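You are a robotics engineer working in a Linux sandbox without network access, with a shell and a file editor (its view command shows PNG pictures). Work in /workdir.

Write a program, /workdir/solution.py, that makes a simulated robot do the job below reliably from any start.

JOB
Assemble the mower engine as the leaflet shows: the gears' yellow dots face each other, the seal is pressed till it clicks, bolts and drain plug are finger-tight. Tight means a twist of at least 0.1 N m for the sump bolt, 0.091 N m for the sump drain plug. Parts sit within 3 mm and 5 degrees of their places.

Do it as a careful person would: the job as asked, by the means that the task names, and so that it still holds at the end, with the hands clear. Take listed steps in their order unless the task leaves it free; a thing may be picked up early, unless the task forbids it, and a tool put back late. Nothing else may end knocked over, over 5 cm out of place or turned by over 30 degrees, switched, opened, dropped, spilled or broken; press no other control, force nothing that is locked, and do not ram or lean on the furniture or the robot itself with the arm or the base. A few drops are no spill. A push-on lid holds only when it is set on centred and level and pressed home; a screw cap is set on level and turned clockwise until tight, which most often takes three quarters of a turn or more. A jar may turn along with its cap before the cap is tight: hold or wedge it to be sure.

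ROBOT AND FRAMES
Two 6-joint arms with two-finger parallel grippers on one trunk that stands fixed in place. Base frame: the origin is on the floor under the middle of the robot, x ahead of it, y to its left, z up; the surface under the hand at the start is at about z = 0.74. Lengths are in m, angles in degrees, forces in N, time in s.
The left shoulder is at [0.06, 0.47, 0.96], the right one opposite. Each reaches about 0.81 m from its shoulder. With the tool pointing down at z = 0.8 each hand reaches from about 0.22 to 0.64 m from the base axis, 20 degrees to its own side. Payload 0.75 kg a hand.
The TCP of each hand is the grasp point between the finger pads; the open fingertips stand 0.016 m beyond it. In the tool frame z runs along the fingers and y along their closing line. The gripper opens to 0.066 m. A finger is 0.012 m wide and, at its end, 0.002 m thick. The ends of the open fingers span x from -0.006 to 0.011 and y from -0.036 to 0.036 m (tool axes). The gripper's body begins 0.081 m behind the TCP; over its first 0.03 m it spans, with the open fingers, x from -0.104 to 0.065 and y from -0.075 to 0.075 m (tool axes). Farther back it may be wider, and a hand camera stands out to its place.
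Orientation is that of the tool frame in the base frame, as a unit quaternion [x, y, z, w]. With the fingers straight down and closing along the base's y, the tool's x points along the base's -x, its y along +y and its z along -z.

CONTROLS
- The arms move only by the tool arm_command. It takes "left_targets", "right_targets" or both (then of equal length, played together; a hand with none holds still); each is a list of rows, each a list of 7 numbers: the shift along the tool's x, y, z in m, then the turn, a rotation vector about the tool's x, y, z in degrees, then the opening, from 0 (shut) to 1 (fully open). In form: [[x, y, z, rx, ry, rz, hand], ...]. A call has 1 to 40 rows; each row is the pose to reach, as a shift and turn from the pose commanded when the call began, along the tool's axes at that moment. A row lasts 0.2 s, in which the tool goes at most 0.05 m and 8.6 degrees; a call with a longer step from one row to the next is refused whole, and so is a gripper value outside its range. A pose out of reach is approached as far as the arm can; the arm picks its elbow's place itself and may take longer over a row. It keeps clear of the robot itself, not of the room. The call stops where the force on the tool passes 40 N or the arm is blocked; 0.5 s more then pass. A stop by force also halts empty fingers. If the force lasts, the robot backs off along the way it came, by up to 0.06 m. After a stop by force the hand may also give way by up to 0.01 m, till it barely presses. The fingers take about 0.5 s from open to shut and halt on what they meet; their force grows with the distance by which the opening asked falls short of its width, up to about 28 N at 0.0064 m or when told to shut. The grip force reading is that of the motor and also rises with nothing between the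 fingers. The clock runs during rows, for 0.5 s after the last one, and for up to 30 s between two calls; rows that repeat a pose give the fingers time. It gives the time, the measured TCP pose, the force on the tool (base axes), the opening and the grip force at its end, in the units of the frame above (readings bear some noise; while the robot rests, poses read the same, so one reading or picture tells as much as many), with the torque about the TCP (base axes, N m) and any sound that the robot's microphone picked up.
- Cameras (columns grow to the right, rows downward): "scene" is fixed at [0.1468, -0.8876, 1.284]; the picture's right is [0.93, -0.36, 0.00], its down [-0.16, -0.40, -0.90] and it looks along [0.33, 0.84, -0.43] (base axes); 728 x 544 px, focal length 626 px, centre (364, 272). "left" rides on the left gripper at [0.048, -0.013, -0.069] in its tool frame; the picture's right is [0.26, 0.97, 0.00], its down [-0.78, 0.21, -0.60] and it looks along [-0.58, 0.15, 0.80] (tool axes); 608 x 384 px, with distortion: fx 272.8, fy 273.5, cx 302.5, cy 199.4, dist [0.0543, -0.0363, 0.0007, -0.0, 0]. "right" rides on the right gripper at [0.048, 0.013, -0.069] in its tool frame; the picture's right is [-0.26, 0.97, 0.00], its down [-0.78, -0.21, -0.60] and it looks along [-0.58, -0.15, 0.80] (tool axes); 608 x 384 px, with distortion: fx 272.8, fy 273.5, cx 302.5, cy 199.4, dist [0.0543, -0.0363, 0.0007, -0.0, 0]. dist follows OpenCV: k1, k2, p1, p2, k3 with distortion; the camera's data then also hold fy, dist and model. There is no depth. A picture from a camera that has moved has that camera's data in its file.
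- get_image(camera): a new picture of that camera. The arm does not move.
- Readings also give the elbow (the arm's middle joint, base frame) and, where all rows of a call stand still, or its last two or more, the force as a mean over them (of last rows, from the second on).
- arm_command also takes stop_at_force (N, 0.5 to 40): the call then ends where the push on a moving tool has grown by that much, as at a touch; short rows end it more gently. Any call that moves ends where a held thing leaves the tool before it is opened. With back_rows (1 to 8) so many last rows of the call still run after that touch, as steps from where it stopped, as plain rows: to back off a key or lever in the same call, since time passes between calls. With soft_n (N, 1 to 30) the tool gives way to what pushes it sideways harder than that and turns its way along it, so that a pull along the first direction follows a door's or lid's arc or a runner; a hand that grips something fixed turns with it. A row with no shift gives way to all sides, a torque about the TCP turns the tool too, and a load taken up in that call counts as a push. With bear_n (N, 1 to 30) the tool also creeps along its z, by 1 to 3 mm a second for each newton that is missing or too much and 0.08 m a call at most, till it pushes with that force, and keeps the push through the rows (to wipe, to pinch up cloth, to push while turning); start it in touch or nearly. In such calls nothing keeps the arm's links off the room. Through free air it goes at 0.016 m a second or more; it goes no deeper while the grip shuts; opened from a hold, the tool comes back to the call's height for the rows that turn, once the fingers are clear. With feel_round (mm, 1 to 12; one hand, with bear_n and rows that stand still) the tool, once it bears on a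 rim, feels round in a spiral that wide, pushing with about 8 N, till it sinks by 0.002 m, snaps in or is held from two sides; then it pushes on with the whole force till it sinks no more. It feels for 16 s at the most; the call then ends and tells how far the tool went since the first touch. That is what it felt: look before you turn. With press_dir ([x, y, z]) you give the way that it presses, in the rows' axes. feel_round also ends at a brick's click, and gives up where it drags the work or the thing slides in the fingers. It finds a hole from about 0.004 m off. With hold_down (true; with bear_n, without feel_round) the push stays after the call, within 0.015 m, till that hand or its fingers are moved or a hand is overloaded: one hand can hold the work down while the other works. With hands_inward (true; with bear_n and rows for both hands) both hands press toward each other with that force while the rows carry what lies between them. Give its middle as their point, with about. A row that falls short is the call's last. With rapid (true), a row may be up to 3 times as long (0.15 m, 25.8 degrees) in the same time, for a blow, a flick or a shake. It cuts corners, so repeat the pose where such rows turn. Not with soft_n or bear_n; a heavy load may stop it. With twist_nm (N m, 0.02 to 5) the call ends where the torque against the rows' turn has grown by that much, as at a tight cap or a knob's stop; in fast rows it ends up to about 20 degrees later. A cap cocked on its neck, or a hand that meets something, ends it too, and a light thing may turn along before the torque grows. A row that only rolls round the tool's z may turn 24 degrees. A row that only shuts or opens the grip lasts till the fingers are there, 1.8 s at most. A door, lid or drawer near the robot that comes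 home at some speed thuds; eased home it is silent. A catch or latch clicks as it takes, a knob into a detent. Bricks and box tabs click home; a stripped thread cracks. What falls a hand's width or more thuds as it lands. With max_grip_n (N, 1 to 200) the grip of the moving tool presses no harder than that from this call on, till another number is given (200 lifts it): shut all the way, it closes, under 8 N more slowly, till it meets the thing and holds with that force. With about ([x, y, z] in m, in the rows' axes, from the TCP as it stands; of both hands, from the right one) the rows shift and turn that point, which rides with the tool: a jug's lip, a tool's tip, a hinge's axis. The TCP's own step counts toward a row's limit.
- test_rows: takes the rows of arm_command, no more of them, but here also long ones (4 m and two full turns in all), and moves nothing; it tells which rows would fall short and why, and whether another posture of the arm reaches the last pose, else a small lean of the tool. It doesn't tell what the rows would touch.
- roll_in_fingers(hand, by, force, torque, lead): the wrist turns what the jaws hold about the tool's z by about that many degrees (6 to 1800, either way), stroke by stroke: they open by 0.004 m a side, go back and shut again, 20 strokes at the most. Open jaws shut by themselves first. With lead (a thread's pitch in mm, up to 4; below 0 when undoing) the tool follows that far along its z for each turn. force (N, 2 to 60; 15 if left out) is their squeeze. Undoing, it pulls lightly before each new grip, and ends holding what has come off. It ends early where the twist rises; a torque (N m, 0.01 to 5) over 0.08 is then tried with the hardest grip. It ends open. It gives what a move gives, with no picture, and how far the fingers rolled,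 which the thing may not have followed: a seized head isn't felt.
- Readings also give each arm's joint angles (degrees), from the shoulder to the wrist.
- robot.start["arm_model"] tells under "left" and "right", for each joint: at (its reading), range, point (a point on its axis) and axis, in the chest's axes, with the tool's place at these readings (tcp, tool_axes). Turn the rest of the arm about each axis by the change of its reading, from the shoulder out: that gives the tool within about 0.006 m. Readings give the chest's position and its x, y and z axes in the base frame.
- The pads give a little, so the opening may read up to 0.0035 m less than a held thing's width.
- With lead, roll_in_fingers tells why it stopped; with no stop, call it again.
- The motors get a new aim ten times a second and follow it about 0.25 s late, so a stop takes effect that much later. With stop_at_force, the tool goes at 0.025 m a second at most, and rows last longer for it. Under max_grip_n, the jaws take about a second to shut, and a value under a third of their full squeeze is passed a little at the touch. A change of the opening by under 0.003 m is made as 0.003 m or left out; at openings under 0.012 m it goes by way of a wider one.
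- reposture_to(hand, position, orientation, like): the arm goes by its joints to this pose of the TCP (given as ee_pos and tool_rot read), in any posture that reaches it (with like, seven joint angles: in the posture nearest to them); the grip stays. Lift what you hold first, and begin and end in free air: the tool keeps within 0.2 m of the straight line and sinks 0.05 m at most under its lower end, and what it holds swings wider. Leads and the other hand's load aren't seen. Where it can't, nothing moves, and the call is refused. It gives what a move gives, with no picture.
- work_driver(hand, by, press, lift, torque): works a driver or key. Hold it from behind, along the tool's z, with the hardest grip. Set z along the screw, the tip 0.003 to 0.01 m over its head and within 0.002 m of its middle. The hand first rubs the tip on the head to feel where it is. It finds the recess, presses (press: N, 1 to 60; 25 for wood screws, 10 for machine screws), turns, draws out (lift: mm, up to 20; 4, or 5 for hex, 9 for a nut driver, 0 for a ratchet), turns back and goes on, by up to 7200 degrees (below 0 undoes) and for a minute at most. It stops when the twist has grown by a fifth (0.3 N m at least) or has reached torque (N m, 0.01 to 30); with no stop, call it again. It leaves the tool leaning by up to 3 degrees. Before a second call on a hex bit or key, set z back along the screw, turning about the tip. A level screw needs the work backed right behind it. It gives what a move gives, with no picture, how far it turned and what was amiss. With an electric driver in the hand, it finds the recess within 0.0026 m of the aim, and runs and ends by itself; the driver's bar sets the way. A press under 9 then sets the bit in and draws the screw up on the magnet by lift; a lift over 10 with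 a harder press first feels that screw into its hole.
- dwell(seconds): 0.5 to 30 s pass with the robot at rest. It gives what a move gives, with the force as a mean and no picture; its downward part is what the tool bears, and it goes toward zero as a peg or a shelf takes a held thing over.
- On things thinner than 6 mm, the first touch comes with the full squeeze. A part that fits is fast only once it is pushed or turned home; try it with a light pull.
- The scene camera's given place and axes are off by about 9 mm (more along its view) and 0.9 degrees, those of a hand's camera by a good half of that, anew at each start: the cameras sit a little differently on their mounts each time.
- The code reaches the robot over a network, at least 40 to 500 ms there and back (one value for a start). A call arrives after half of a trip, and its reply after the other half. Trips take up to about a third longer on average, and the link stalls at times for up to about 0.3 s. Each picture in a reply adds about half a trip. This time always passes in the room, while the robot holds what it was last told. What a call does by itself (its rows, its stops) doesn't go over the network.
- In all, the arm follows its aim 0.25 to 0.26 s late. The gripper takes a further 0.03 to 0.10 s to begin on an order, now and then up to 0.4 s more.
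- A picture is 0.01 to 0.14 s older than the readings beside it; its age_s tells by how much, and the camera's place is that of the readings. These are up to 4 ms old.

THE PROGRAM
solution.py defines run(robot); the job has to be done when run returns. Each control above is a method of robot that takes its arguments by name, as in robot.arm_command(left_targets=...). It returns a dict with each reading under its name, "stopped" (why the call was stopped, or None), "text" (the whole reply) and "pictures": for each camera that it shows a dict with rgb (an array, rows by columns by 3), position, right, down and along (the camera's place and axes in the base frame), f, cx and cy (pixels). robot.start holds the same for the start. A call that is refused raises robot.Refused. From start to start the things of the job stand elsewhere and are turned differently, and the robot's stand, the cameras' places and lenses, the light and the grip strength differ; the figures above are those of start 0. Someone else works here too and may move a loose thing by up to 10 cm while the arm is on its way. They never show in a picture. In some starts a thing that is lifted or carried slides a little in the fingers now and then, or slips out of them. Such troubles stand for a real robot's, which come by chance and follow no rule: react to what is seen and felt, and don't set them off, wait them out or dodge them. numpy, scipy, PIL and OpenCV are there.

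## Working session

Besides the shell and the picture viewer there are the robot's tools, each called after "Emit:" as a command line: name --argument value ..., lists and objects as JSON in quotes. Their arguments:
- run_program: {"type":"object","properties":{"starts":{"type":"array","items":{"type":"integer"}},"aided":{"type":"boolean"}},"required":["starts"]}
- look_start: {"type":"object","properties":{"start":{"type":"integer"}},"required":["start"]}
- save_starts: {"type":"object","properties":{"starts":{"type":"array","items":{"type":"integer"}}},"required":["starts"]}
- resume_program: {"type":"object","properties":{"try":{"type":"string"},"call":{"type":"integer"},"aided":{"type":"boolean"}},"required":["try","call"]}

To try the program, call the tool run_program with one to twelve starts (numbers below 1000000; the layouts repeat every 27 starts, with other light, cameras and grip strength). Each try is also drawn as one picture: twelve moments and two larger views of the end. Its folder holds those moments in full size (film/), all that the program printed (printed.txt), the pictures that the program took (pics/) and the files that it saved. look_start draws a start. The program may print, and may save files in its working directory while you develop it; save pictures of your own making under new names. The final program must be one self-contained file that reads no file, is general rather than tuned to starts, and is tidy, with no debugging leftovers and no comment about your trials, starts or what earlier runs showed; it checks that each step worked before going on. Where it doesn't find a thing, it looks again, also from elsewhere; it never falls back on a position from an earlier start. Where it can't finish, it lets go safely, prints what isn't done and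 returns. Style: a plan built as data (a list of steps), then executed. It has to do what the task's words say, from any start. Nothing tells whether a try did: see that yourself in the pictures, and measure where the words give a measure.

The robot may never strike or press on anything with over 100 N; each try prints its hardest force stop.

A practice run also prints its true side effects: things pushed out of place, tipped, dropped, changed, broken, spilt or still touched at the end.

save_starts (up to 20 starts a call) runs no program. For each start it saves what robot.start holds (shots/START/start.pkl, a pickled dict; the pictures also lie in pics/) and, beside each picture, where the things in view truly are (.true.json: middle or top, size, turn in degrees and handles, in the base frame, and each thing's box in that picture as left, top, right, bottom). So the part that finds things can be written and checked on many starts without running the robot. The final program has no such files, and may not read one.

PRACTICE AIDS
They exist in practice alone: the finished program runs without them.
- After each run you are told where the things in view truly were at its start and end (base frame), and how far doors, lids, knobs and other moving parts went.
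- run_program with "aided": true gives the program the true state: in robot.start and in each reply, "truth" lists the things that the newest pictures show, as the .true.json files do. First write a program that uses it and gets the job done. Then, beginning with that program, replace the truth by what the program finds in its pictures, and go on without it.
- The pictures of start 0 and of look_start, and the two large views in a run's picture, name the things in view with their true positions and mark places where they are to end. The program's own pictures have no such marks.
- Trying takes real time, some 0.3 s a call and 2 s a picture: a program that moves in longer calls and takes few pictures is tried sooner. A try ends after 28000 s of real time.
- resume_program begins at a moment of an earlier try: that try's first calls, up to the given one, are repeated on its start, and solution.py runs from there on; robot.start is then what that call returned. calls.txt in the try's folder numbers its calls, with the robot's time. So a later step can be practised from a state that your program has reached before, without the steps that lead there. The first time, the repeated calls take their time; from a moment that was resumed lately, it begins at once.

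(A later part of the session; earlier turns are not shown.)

```bash
cd /workdir; wc -l dev/src/*.py; cat dev/sol.sh; cat dev/build.py
```

```text
   206 dev/src/a_base.py
   191 dev/src/b_camera.py
   279 dev/src/c_arm.py
    16 dev/src/d_survey.py
   266 dev/src/e_shapes.py
   185 dev/src/f_fit.py
   284 dev/src/g_find.py
   161 dev/src/h_room.py
   100 dev/src/i_plan.py
   577 dev/src/j_shop.py
  2265 total
#!/bin/bash
# sol.sh 'python body of run'
cat > /workdir/solution.py <<X
import sys; sys.path.insert(0,'/workdir/dev')
import os; os.environ['OMP_NUM_THREADS']=os.environ['OPENBLAS_NUM_THREADS']='1'
from lib import *
def run(robot):
    $1
X
"""concatenates src/*.py into /workdir/solution.py without the dev lines"""
import glob,re,py_compile
text=''.join(open(f).read() for f in sorted(glob.glob('/workdir/dev/src/*.py')))
lines=[l for l in text.split('\n') if not l.rstrip().endswith('#dev')]
open('/workdir/solution.py','w').write('\n'.join(lines))
py_compile.compile('/workdir/solution.py',cfile='/tmp/sol.pyc',doraise=True)
print(len(lines),'lines; longest',max(map(len,lines)))
```

```bash
cd /workdir/dev/src; cat j_shop.py | head -330
```

```text
# ---------------------------------------------------------------------------- the work

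PAD, TIP = np.array([4, 0, 13]) * MM, np.array([4, 0, 15]) * MM
SEEN, PLAIN, FLUSH = 0.62, 0.85, 2 * MM


def slacks(sideways, height, tilt, spin):
    """Weights for a nudge, from how much is allowed in mm and degrees."""
    return np.diag(1 / np.r_[np.array([sideways, sideways, height]) * MM, np.array([tilt, tilt, spin]) * DEG])


class Load:
    """A thing in the fingers."""

    def __init__(self, arm, thing, hold, grip):
        self.arm, self.thing, self.hold, self.origin = arm, thing, hold, thing.T
        self.score = self.usual = 1.2
        inside = inverse(arm.tool) @ thing.T
        pinched = carry(inside, carry(grip, PAD))
        if not hold.roll:
            inside = turned(inside, righting(inside[:3, 2], unit(inside[:3, 2] * [1, 0, 1])), pinched)
        if thing.kind in THREADED:
            inside = spun(inside, wrap(bearing(inside[1, :2]) - 90 * DEG, 60 * DEG))
        self.inside = shifted(inside, [0, -pinched[1], 0])

    @property
    def T(self):
        return self.arm.tool @ self.inside

    @property
    def grip(self):
        return inverse(self.inside)

    @property
    def lost(self):
        return self.score < 0.5 or self.arm.width < (0.75 * self.hold.width - 1.5) * MM

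    def tool_for(self, T):
        return T @ self.grip

    def measure(self, others, doubt=0.93):
        """Looks how the thing lies in the fingers; under this share of its usual score, also whether it has slid or swung."""
        view = self.arm.look()
        axes, pinch, own = view.tool[:3, :3], carry(view.tool, PAD), self.T[:3, 2]

        def merit(fit):
            """The farther off a fit is, the better it has to be."""
            moved = norm(self.thing.at(fit[1]).points(50) - self.thing.at(self.T).points(50)).mean()
            return fit[0] - min(moved / (16 * MM), 0.27)

        def drawn(T):
            thing, lever = self.thing.at(T), T[:3, 3] - pinch
            likely = np.vstack([freedom((0.7, 0.3, 0.7), (2 if thing.kind == 'gasket' else 0.5, 2, 0), axes, lever),
                                np.r_[np.cross(own, lever), own] * DEG])
            thing.T = refine(T, sightings(thing, [view], others, 8 * MM), likely, (5, 3, 2, 1.5, 1.5))
            return rate(thing, sightings(thing, [view], others), others), thing.T

        score, T = drawn(self.T)
        if score < doubt * self.usual:
            sights = sightings(self.thing.at(self.T), [view], others, 25 * MM)
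            swings = [axes[:, 1] * a for a in range(-32, 33, 4)]
            if self.thing.kind == 'gasket':
                swings += [axis * a for axis in (own, axes[:, 0]) for a in range(-12, 13, 2)]
            slides = np.array([np.r_[axes @ [x, 0, z], 0, 0, 0] for x in range(-9, 10) for z in range(-10, 11)]) * MM
            guesses = [search([turned(self.T, rot(swing * DEG), pinch)], sights, slides, 1.5 * MM) for swing in swings]
            fits = [drawn(drawn(guess)[1]) for guess, _ in sorted(guesses, key=lambda guess: -guess[1])[:5]]
            other = max(fits, key=lambda fit: fit[0])  #dev
            note('slid?', score, other[0], gap(self.inside, inverse(view.tool) @ other[1]) / SCALE) if other[0] > score + 0.1 else 0  #dev
            score, T = max([(score, T), *fits], key=merit)
        note('measure', self.thing.kind, gap(self.inside, inverse(view.tool) @ T) / SCALE, score, self.arm.width / MM, view=view, things=[self.thing.at(T), self.thing.at(self.T)])  #dev
        self.score, self.usual = score, max(score, self.usual)
        if score > 0.5:
            self.inside = inverse(view.tool) @ T

    def check(self, others):
        self.measure(others)
        if self.lost:
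            raise Trouble('the %s is not in the fingers' % self.thing.kind)


class Shop:
    """The two arms and what is known of the things on the bench."""

    def __init__(self, robot):
        self.robot = robot
        self.arms = [Arm(robot, hand) for hand in ('left', 'right')]
        self.things, self.mounted, self.bench, self.surveys = [], [], None, 0
        self.busy, self.load = None, None

    @property
    def loose(self):
        return [thing for thing in self.things if thing.kind not in FIXTURES and thing not in self.mounted]

    def others(self, without):
        return [thing for thing in self.things if thing is not without]

    def relief(self, without=None):
        return Relief(self.others(without))

    def place_of(self, step, height):
        for thing in self.things:
            if thing.kind == 'crankcase':
                return thing.T @ pose(np.r_[step.at, height] * MM, rot_z(step.turn))
        raise Trouble('the crankcase is not to be seen')

    # ------------------------------------------------------------------------ getting about

    def move(self, arm, goal, opening=None):
        """Brings an arm to these readings by a way that is clear of everything, and sets the fingers once it is up."""
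        load, opening = self.load if self.load and self.load.arm is arm else None, arm.opening if opening is None else opening
        relief, points = self.relief(load and load.thing), hand_points(max(arm.width, opening))
        if load:
            points = np.vstack([points, load.thing.at(load.inside).points(400)])

        def room(way):
            return relief.room(np.array([arm.tool_pose(q) for q in way]), points, 0.6, 12 * MM)

        def across(i, j, arch):
            t = np.linspace(0, 1, int(np.abs((up[i] - down[j]) * [3, 3, 2, 1, 1, 0.7]).sum() / (5 * DEG)) + 3)[:, None]
            return up[i] + (down[j] - up[i]) * t - np.sin(np.pi * t) * SHOULDER * arch * 5 * DEG

        if arm is not self.busy:
            # A stop of the other arm may have reset this one's commanded pose.
            self.busy, arm.sure = arm, False
        arm.resume()
        if load and arm.strained:
            self.draw_in()
        up, down = arm.ladder(arm.q), arm.ladder(goal)
        rungs = [range(room(ladder).argmax(), len(ladder), 2) for ladder in (up, down)]
        best = -1.0, None
        for choice in sorted(itertools.product(*rungs, (0, 1, 2, 4)), key=lambda c: c[0] + c[1] + 2.5 * c[2]):
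            best = max(best, (room(across(*choice)).min(), choice))
            if best[0] > 11 * MM:
                break
        note('move', arm.hand, best) if best[0] < 11 * MM else 0  #dev
        if best[0] < 2 * MM:
            raise Trouble('there is no clear way for the %s arm' % arm.hand)
        i, j, _ = best[1]
        rising, over, sinking = (arm.paced(way, pace) if len(way) > 1 else []
                                 for way, pace in ((up[:i + 1], 0.55), (across(*best[1]), 1.0), (down[j::-1], 0.55)))
        onward = over + sinking + [goal]
        for path, fingers in [(rising, arm.opening), (onward, opening)] if rising and opening > arm.opening else [(rising + onward, opening)]:
            if not arm.follow(path, opening=fingers):
                raise Trouble('the %s arm was stopped on its way' % arm.hand)

    def draw_in(self):
        """Hauls the load toward the shoulder, high enough to pass over what is in the way."""
        arm, relief = self.load.arm, self.relief(self.load.thing)
        inward, points = unit((arm.chain.shoulder - arm.tool[:3, 3]) * [1, 1, 0]), self.load.thing.at(self.load.inside).points()
        for rise in np.arange(30, 150, 10) * MM:
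            way = np.array([shifted(arm.tool, UP * rise + inward * step * MM) for step in range(-10, 120, 10)])
            if relief.room(way, points, 0.6, 12 * MM).min() > 11 * MM:
                break
        arm.haul(shifted(arm.tool, UP * rise))

    def travel(self, arm, T, opening=None):
        """Brings a tool to a pose, with the other arm out of the way."""
        goal = arm.joints_for(T)
        if goal is None:
            raise Trouble('the %s arm does not reach' % arm.hand)
        self.park([other for other in self.arms if other is not arm])
        self.move(arm, goal, opening)

    def stand_over(self, point, tip, opening, rise, without=None, swing=0.0, shunned=()):
        """Brings a point of a hand over a point, as upright as it reaches; returns the arm and its pose down there."""
        relief, options = self.relief(without), []
        for arm in self.arms:
            outward = bearing(point - arm.chain.shoulder)
            for slant, turn in [(0, turn) for turn in range(-150, 151, 15)] + [(slant, 0) for slant in range(2, 31, 2)]:
                tool = pose(point, tool_axes(outward + turn * DEG, slant * DEG)) @ pose(-tip)
                sweep = np.array([spun(tool, angle) for angle in (-swing, 0, swing)])
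                cost = awkwardness(arm, sweep, rise, relief, opening).max() + slant / 4 + abs(turn) / 90
                cost += sum(12 * np.exp(-norm(carry(tool, arm.mount[:3, 3]) - view.eye) / (60 * MM)) for view in shunned)
                options.append((cost + 0.5 * (arm is not self.busy), arm, tool))
        cost, arm, tool = cheapest(options)
        note('stand', arm.hand, cost, float(np.arccos(-tool[2, 2]) / DEG))  #dev
        if not np.isfinite(cost):
            raise Trouble('no hand reaches the engine')
        self.travel(arm, shifted(tool, UP * rise), opening)
        return arm, tool

    def park(self, arms):
        for arm in sorted(arms, key=lambda arm: -arm.side * arm.tool[1, 3]):
            if np.abs(arm.q - station(arm, *PARK))[:5].max() > 5 * DEG:
                self.move(arm, station(arm, *PARK))

    # ------------------------------------------------------------------------ looking

    def survey(self):
        """Pictures of the whole bench from both hands, each time from other places."""
        aside = np.array([3, 0, 0, 0, 0, 12]) * DEG * (0, 1, -1, 2, -2)[self.surveys % 5]
        views, self.surveys = [], self.surveys + 1
        self.park(self.arms)
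        for arm in self.arms:
            for place in SURVEY:
                self.move(arm, np.clip(station(arm, *place) + aside, Chain.LOW, Chain.HIGH), OPEN)
                views.append(arm.look())
            self.park([arm])
        return views

    def get_ready(self):
        views = self.survey()
        if calibrate(self.arms, views) > 0.5 * MM:
            views += self.survey()
            calibrate(self.arms, views)
        for arm in self.arms:
            find_fingertips(arm, views)
        self.things, self.bench = find_all(views, EVERYTHING, [])
        keep(self, views)  #dev

    def take_stock(self):
        """Looks the bench over again, and seeks the things that are not where they were."""
        views = self.survey()
        for thing in self.loose:
            seen = fit(thing, views, self.things)
            note('stock', thing.kind, thing.middle, seen.score) if seen.score < 0.9 else 0  #dev
            if seen.score > 0.8:
                thing.T = seen.T
            else:
                self.things.remove(thing)
        missing = Counter(EVERYTHING) - Counter(thing.kind for thing in self.things)
        found = find_all(views, list(missing.elements()), self.things, self.bench)[0]
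        note('found', *[(t.kind, t.middle / MM, float(lean(t.T) / DEG), t.score) for t in found])  #dev
        self.things += found
        keep(self, views)  #dev

    def recognise(self, arm, thing):
        """Looks whether a thing is still about where it was, and notes more exactly where."""
        view = arm.look()
        seen = fit(thing, [view], self.things, 3 * MM, respin=False)
        if seen.score < 0.85:
            other = fit(thing, [view], self.things, 12 * MM)
            seen = other if other.score > seen.score + 0.1 else seen
        note('recognise', thing.kind, gap(thing.T, seen.T) / SCALE, seen.score, view=view, things=[seen])  #dev
        if seen.score < SEEN:
            raise Trouble('the %s is not where it was' % thing.kind)
        thing.T = seen.T

    def gauge(self, step, thing):
        """Looks how high a part stands over its seat; from elsewhere too, if that is not plain to see."""
        seat, others, views = self.place_of(step, step.seat), self.others(thing), []
        there = thing.at(spun(seat, bearing((inverse(seat) @ thing.T)[:, 0])))
        ahead = np.array([-0.6, 0, 0.8]) * max(65 * MM, 1.3 * thing.radius)
        for attempt in range(3):
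            if attempt or step.kind in BROAD:
                self.stand_over(there.middle, ahead, OPEN, 0.0, shunned=views)
            views.append(self.busy.look())
            seen = fit_on_axis(there, views, others, max(step.release - step.seat, 24) * MM)
            proud = (carry(seen.T, feet(step.kind))[:, 2] - seat[2, 3]).max()
            note('gauge', thing.kind, gap(seat, seen.T) / SCALE, proud / MM, seen.score, view=views[-1], things=[seen])  #dev
            if seen.score > PLAIN and (attempt or not FLUSH < proud < 2 * FLUSH):
                break
        if seen.score < (0.8 if step.kind in BROAD else SEEN):
            self.mounted.remove(thing)
            raise Trouble('the %s does not show in its place' % step.kind)
        thing.T = seen.T
        return proud

    # ------------------------------------------------------------------------ handling

    def close_on(self, thing, pick):
        """From right above, goes down to a thing and grips it."""
        arm, tool = pick.arm, thing.T @ pick.grip
        near = shifted(tool, UP * np.clip(thing.points()[:, 2].max() - carry(tool, PAD)[2] + 5 * MM, 8 * MM, 22 * MM))
        arm.glide(near)
        arm.settle(near, carry(near, PAD), slacks(1, 1.5, 1.5, 1.5), 5)
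        if pick.hold.floor < 0:
            # A thin thing may need the fingertips right on the bench, but they must not drag there.
            arm.poise(tool, carry(tool, PAD), slacks(0.8, 1.2, 1, 1))
            arm.dip(arm.tool[2, 3] - tool[2, 3] + 0.7 * MM)
            note('touch', gap(arm.tool, tool) / SCALE, arm.force)  #dev
            arm.relax()
        else:
            arm.glide(tool, 0.03)
            arm.settle(tool, carry(tool, PAD), slacks(1, 0.7, 1.5, 1.5), 6)
        note('at grip', gap(arm.tool, tool) / SCALE)  #dev
        self.recognise(arm, thing)
        if norm(carry(thing.T @ pick.grip, PAD) - carry(tool, PAD)) > 4 * MM:
            raise Trouble('the %s has moved under the fingers' % thing.kind)
        arm.grip(GENTLE.get(thing.kind, 0.0))
        arm.burden = BURDENS.get(thing.kind, 0.0)
        self.load = Load(arm, thing, pick.hold, squared(pick.grip, pick.hold))
        note('shut', arm.width / MM, arm.reply[arm.hand + '_finger_force'], gap(inverse(pick.grip), self.load.inside) / SCALE)  #dev

    def take(self, thing, pick):
        arm, relief = pick.arm, self.relief(thing)
        widths = np.minimum(pick.hold.across * MM + np.array([12, 9, 6]) * MM, OPEN)
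        _, opening = cheapest((awkwardness(arm, thing.T @ pick.grip[None], HOVER, relief, w)[0] - w / (8 * MM), w) for w in widths)
        self.travel(arm, shifted(thing.T @ pick.grip, UP * HOVER), opening)
        self.recognise(arm, thing)
        self.close_on(thing, pick)
        if arm.strained:
            self.draw_in()
        else:
            arm.lift(HOVER)
        self.load.check(self.others(thing))

    def let_go(self, rise):
        load, arm = self.load, self.load.arm
        arm.relax()
        load.thing.T, self.load, arm.burden = load.T, None, 0.0
        arm.grip(min(max(load.hold.across * MM, arm.width) + 5 * MM, OPEN))
        arm.lift(rise)

    def put_down(self, T):
        load, arm = self.load, self.load.arm
        self.travel(arm, shifted(load.tool_for(T), UP * HOVER))
        load.measure(self.others(load.thing))
        arm.glide(shifted(load.tool_for(T), UP * 6 * MM))
        arm.settle(shifted(load.tool_for(T), UP * 6 * MM), T[:3, 3], slacks(1.5, 2, 1, 3), 3)
        arm.glide(shifted(load.tool_for(T), UP * -1 * MM), 0.02, free=False)
        note('down', gap(load.T, T) / SCALE)  #dev
        self.let_go(HOVER)
        load.thing.T = pose([*load.thing.T[:2, 3], T[2, 3]], T[:3, :3])

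    def lay_aside(self):
        """Sets the load down on a free place, or else where it came from."""
        load = self.load
        routes = Routes(self, next(step for step in PLAN if step.kind == load.thing.kind), load.thing)
        spot = None if load.thing.kind in BROAD else routes.stopover(load.arm, load.grip, load.hold)[1]
        self.put_down(load.origin if spot is None else spot)

    def uncover(self, thing):
        """Lays aside what lies on a thing."""
        for other in self.loose:
            resting = other.at(shifted(other.T, -UP * 2 * MM))
            if other.middle[2] > thing.middle[2] + MM and overlap(thing, [resting]) > 0.1:
                self.take(other, Routes(self, next(step for step in PLAN if step.kind == other.kind), other).easiest())
```

```bash
cd /workdir/dev/src; cat j_shop.py | tail -n +331
```

```text
                self.lay_aside()
                self.recognise(self.busy, other)

    def bring(self, routes, detour):
        """Carries the load over its place and returns its pose for letting go; or sets it down for a better grip."""
        load, arm = self.load, self.load.arm
        for _ in range(4):
            grip = load.grip
            cost, goal = routes.seating(arm, grip, load.hold)
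            onward, spot = routes.stopover(arm, grip, load.hold) if cost > routes.least + detour else (np.inf, None)
            if onward + detour < cost:
                self.put_down(spot)
                return self.recognise(arm, load.thing)
            if not np.isfinite(cost):
                break
            self.travel(arm, shifted(load.tool_for(goal), UP * routes.rise))
            load.check(self.others(load.thing))
            if norm(gap(grip, load.grip)[3:]) < 3 * DEG:
                return goal
        raise Trouble('the %s lies badly in the fingers' % load.thing.kind)

    def fetch(self, step):
        """Brings a part for this step over its place; returns its pose for letting go."""
        parts = [thing for thing in self.loose if thing.kind == step.kind]
        if not parts:
            raise Trouble('the %s is not to be seen' % step.kind)
        for thing in parts:
            self.uncover(thing)
        for detour in DETOUR * np.array([1, 4, 8, 100]):
            options = [Routes(self, step, thing) for thing in parts]
            pick, routes = min(((routes.best_pick(detour), routes) for routes in options), key=lambda option: option[0].cost)
            note('pick', step.kind, pick.arm.hand, pick.cost, pick.hold, float(np.arccos(-(routes.thing.T @ pick.grip)[2, 2]) / DEG))  #dev
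            if not np.isfinite(pick.cost):
                break
            self.take(routes.thing, pick)
            goal, parts = self.bring(routes, detour), [routes.thing]
            if goal is not None:
                return goal
        raise Trouble('no hand can bring the %s to its place' % step.kind)

    # ------------------------------------------------------------------------ fitting

    def mount(self, step):
        goal = self.fetch(step)
        Insertion(self, step, goal).run()
        self.mounted.append(self.load.thing)
        self.let_go(max(HOVER, clearance(step, step.release)))

    def screw(self, step, thing, proud):
        """Turns a hexagon clockwise, stroke by stroke, till the wrist twice in a row feels it tight."""
        hold, seat, tip = HOLDS[step.kind][0], self.place_of(step, step.seat), np.array([0, 0, 11 * MM])
        opening = (hold.across + 7) * MM
        arm, home = self.stand_over(carry(seat, UP * (hold.floor + 5.5) * MM), tip, opening, HOVER + proud, thing, 60 * DEG)
        stroke = (120 if home[2, 2] < -np.cos(7 * DEG) else 60) * DEG
        arm.glide(spun(shifted(home, UP * (proud + 14 * MM)), -stroke / 2))
        tight = 0
        for count in range(int(10 * 360 * DEG / stroke)):
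            tool = spun(shifted(home, UP * max(proud - THREAD * count * stroke / (360 * DEG), 0)), -stroke / 2)
            if count == 0 or not arm.sure:
                arm.glide(tool, 0.03)
            arm.settle(tool, carry(tool, tip), slacks(1.6, 1.5, 4, 4), 3)
            before = arm.q[5]  #dev
            tight = 0 if arm.roll(stroke, 0.0, twist_nm=0.15) else tight + 1
            gripped = 0.75 * hold.width < arm.width / MM < hold.across + 1
            note('stroke', count, (arm.q[5] - before) / DEG, arm.width / MM, gap(arm.tool, tool)[:3] / MM, arm.force) if tight or not gripped or count % 8 == 0 else 0  #dev
            if tight:
                arm.grip(opening)
            else:
                arm.roll(-stroke, opening)
            if tight == 2 or not gripped:
                break
        arm.glide(shifted(home, UP * HOVER))
        if tight < 2 or not gripped:
            raise Trouble('the %s does not get tight' % step.kind)

    def touch(self, point, proud, opening, rise, thing):
        """Sets the fingertips on a thing that is so much higher than a point; returns the arm and its pose at the point."""
        arm, tool = self.stand_over(point, TIP, opening, rise, thing)
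        # Of slanting fingertips only one corner bears.
        tool = tool @ pose([-5 * MM * np.tanh(np.arccos(min(-tool[2, 2], 1)) / (3 * DEG)), 0, 0])
        arm.settle(shifted(tool, UP * rise), point + UP * rise, slacks(1, 2, 1, 3), 4)
        arm.poise(shifted(tool, UP * proud), point + UP * proud, slacks(0.7, 1.5, 1, 3), 6 * MM)
        arm.dip(arm.tool[2, 3] - tool[2, 3] - proud + 2 * MM)
        note('touched', gap(tool, arm.tool) / SCALE, arm.force)  #dev
        return arm, tool

    def press(self, step, thing, proud):
        """Presses a part home with the fingertips."""
        top = carry(self.place_of(step, step.seat), UP * thing.shape.high[2])
        rise = max(HOVER, proud + 14 * MM, clearance(step, step.seat + thing.shape.high[2] / MM))
        arm, home = self.touch(top, max(proud, 0), PRESSING[step.kind] * MM, rise, thing)
        arm.shove(shifted(home, -UP * 3 * MM), 26 if step.finish else 14)
        note('pressed', gap(home, arm.tool) / SCALE, arm.force)  #dev
        arm.relax()
        arm.glide(shifted(home, UP * rise))

    def coax(self, step, thing, proud):
        """Slides the gasket about under a fingertip, till an eye that rests on its dowel drops over it."""
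        eyes, pins = (carry(T, feet(step.kind)) for T in (thing.T, self.place_of(step, step.seat)))
        k = max((0, 1), key=lambda k: (eyes[k, 2] > pins[k, 2] + proud / 2, -norm((eyes[k] - pins[k])[:2])))
        arm, tool = self.touch(eyes[k] + unit(eyes[1 - k] - eyes[k]) * 8.5 * MM + UP * thing.shape.high[2], 0.0, 0.0, HOVER, thing)
        way = (pins[k] - eyes[k]) * [1, 1, 0] - UP * 4 * MM
        ring = [way + level(turn) * min(0.6 + turn / 5, 2.5) * MM for turn in np.arange(0, 15, 0.6)]
        arm.follow(arm.readings([shifted(tool, by) for by in [way * t - UP * 4 * MM * (1 - t) for t in eased(8)] + ring]), free=False)
        note('coaxed', k, way / MM, gap(tool, arm.tool) / SCALE, arm.force)  #dev
        arm.glide(shifted(tool, way + UP * HOVER))

    def secure(self, step, thing):
        """Finishes a part that has been set in; says whether it is home, or has to be set in anew."""
        flush = FLUSH * (1.75 if step.kind in (*THREADED, 'gasket') else 1.25)
        proud, remedy = self.gauge(step, thing), step.finish or REMEDIES.get(step.kind)
        for count in range(5 if step.kind == 'gasket' else 2):
            if remedy and (proud > flush or (step.finish and not count)):
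                getattr(self, remedy)(step, thing, proud)
                proud = self.gauge(step, thing)
        seat = self.place_of(step, step.seat)
        spin = bearing((inverse(seat) @ thing.T)[:, 0])
        if proud < flush and (abs(spin) < 3 * DEG or step.kind not in KEYED):
            thing.T = spun(seat, spin)
            return True
        if step.finish:
            raise Trouble('the %s does not go home' % step.kind)
        return False

    # ------------------------------------------------------------------------ the job

    def free_hands(self):
        """Sets down what a hand may still hold."""
        if self.load:
            self.load.measure(self.others(self.load.thing))
            if self.load.arm.width > 2 * MM and not (self.load.lost and self.load.thing.kind in GENTLE):
                self.lay_aside()
        self.load = None
        for arm in self.arms:
            arm.burden = 0.0

    def carry_out(self, number, step):
        troubled = False
        for _ in range(ATTEMPTS):
            try:
                self.free_hands()
                if len(self.mounted) == number:
                    if troubled:
                        self.take_stock()
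                    self.mount(step)
                if self.secure(step, self.mounted[number]):
                    return
                note('AGAIN')  #dev
                self.mounted.pop()
                troubled = False
            except Trouble as trouble:
                note('TROUBLE', trouble)  #dev
                print('Trouble: %s.' % trouble)
                troubled = True
        raise Trouble('the %s could not be fitted' % step.kind)


class Insertion:
    """Leads the load down its axis to the pose for letting go."""

    def __init__(self, shop, step, goal):
        self.load, self.arm, self.others = shop.load, shop.load.arm, shop.others(shop.load.thing)
        self.step, self.goal, self.feet = step, goal, feet(step.kind)
        self.slack = slacks(0.5, 1.2, *((0.5, 0.25) if step.kind in BROAD else (1, 1 if step.kind in KEYED else 4)))

    def part_at(self, height):
        return shifted(self.goal, UP * (height - self.step.release) * MM)

    def tool_at(self, height):
        return self.load.tool_for(self.part_at(height))

    @property
    def height(self):
        return (carry(self.load.T, self.feet)[:, 2].max() - self.goal[2, 3]) / MM + self.step.release

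    @property
    def astray(self):
        return norm((carry(self.load.T, self.feet) - carry(self.goal, self.feet))[:, :2]).max() > 3 * MM

    def lower(self, mouth, aside):
        """Aims at a mouth, or so much beside it, and dips the part in."""
        part = shifted(self.part_at(mouth), aside)
        self.arm.poise(self.load.tool_for(part), carry(part, self.feet.mean(0)), self.slack)
        note('over mouth', gap(self.load.T, part) / SCALE)  #dev
        self.arm.dip((self.height - max(mouth - 8, self.step.release - 2.5)) * MM)
        note('dipped', self.height - mouth, gap(self.load.T, self.part_at(self.height)) / SCALE, self.arm.force)  #dev

    def enters(self, mouth, attempt):
        """Tries a mouth, each time a little elsewhere; says whether the part is in it."""
        arm, step = self.arm, self.step
        if attempt:
            arm.glide(shifted(arm.tool, UP * max(mouth + 5 - self.height, 1) * MM), 0.03)
            if step.kind in SLIM:
                self.load.check(self.others)
        self.lower(mouth, level(attempt * 137.5 * DEG) * np.sqrt(max(attempt - 1, 0)) * 0.6 * MM)
        inside = max(mouth - 4, step.release + 2)
        arm.shove(self.tool_at(inside - 0.5), min(step.force, 14 + 6 * attempt))
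        # The edges of a hole are easily taken for those of a slim part in it.
        self.load.measure(self.others, 0.4 if step.kind in SLIM and not self.astray else 0.93)
        return self.height < inside and not self.astray and (step.kind != 'plug' or self.caught())

    def caught(self):
        """The plug has nothing to guide it, so it gets its first turn here; then it has to withstand a light pull."""
        arm, part = self.arm, self.part_at(self.height - 2.5)
        arm.follow(arm.readings([self.load.tool_for(spun(part, -FIRST_TURN * t)) for t in eased(10)]), free=False)
        before = self.height
        arm.glide(shifted(arm.tool, UP * 6 * MM), 0.02, free=False)
        note('pulled', self.height - before, self.arm.force)  #dev
        return self.height < before + 2

    def run(self):
        arm, step = self.arm, self.step
        if step.kind == 'gasket':
            # It would buckle if it were pushed or pulled on its dowels in the grip.
            arm.glide(self.tool_at(step.mouths[0] + 8))
            self.load.check(self.others)
            return self.lower(step.mouths[0], 0)
        for mouth in step.mouths:
            if not any(self.enters(mouth, attempt) or self.load.lost for attempt in range(8)):
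                raise Trouble('the %s does not go in' % step.kind)
            if self.load.lost:
                return
        if self.height > step.release + 1.5 and step.kind != 'plug':
            arm.glide(self.tool_at(step.release - 3 * (step.release == step.seat)), 0.03, free=False)
            if step.release > CRANK_STEP:
                arm.settle(self.tool_at(step.release), self.goal[:3, 3], self.slack, 4)
            arm.shove(self.tool_at(step.release + 1.5), step.force)
        if step.kind == 'dowel':
            # It keeps the lean that it is left with.
            arm.settle(self.tool_at(self.height), carry(self.tool_at(self.height), PAD), slacks(0.6, 3, 3, 5), 4)
        note('seated', self.height - step.release, gap(self.load.T, self.part_at(self.height)) / SCALE, arm.force)  #dev


def run(robot):
    shop, done = Shop(robot), 0
    try:
        shop.get_ready()
        for number, step in enumerate(PLAN):
            shop.carry_out(number, step)
            done += 1
    except (Trouble, robot.Refused) as trouble:
        print('Stopped, as %s. Not done: %s.' % (trouble, ', '.join(step.kind for step in PLAN[done:])))
    for tidy in (shop.free_hands, lambda: shop.park(shop.arms)):
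        try:
            tidy()
        except (Trouble, robot.Refused) as trouble:
            print('The hands may not be clear, as %s.' % trouble)
```

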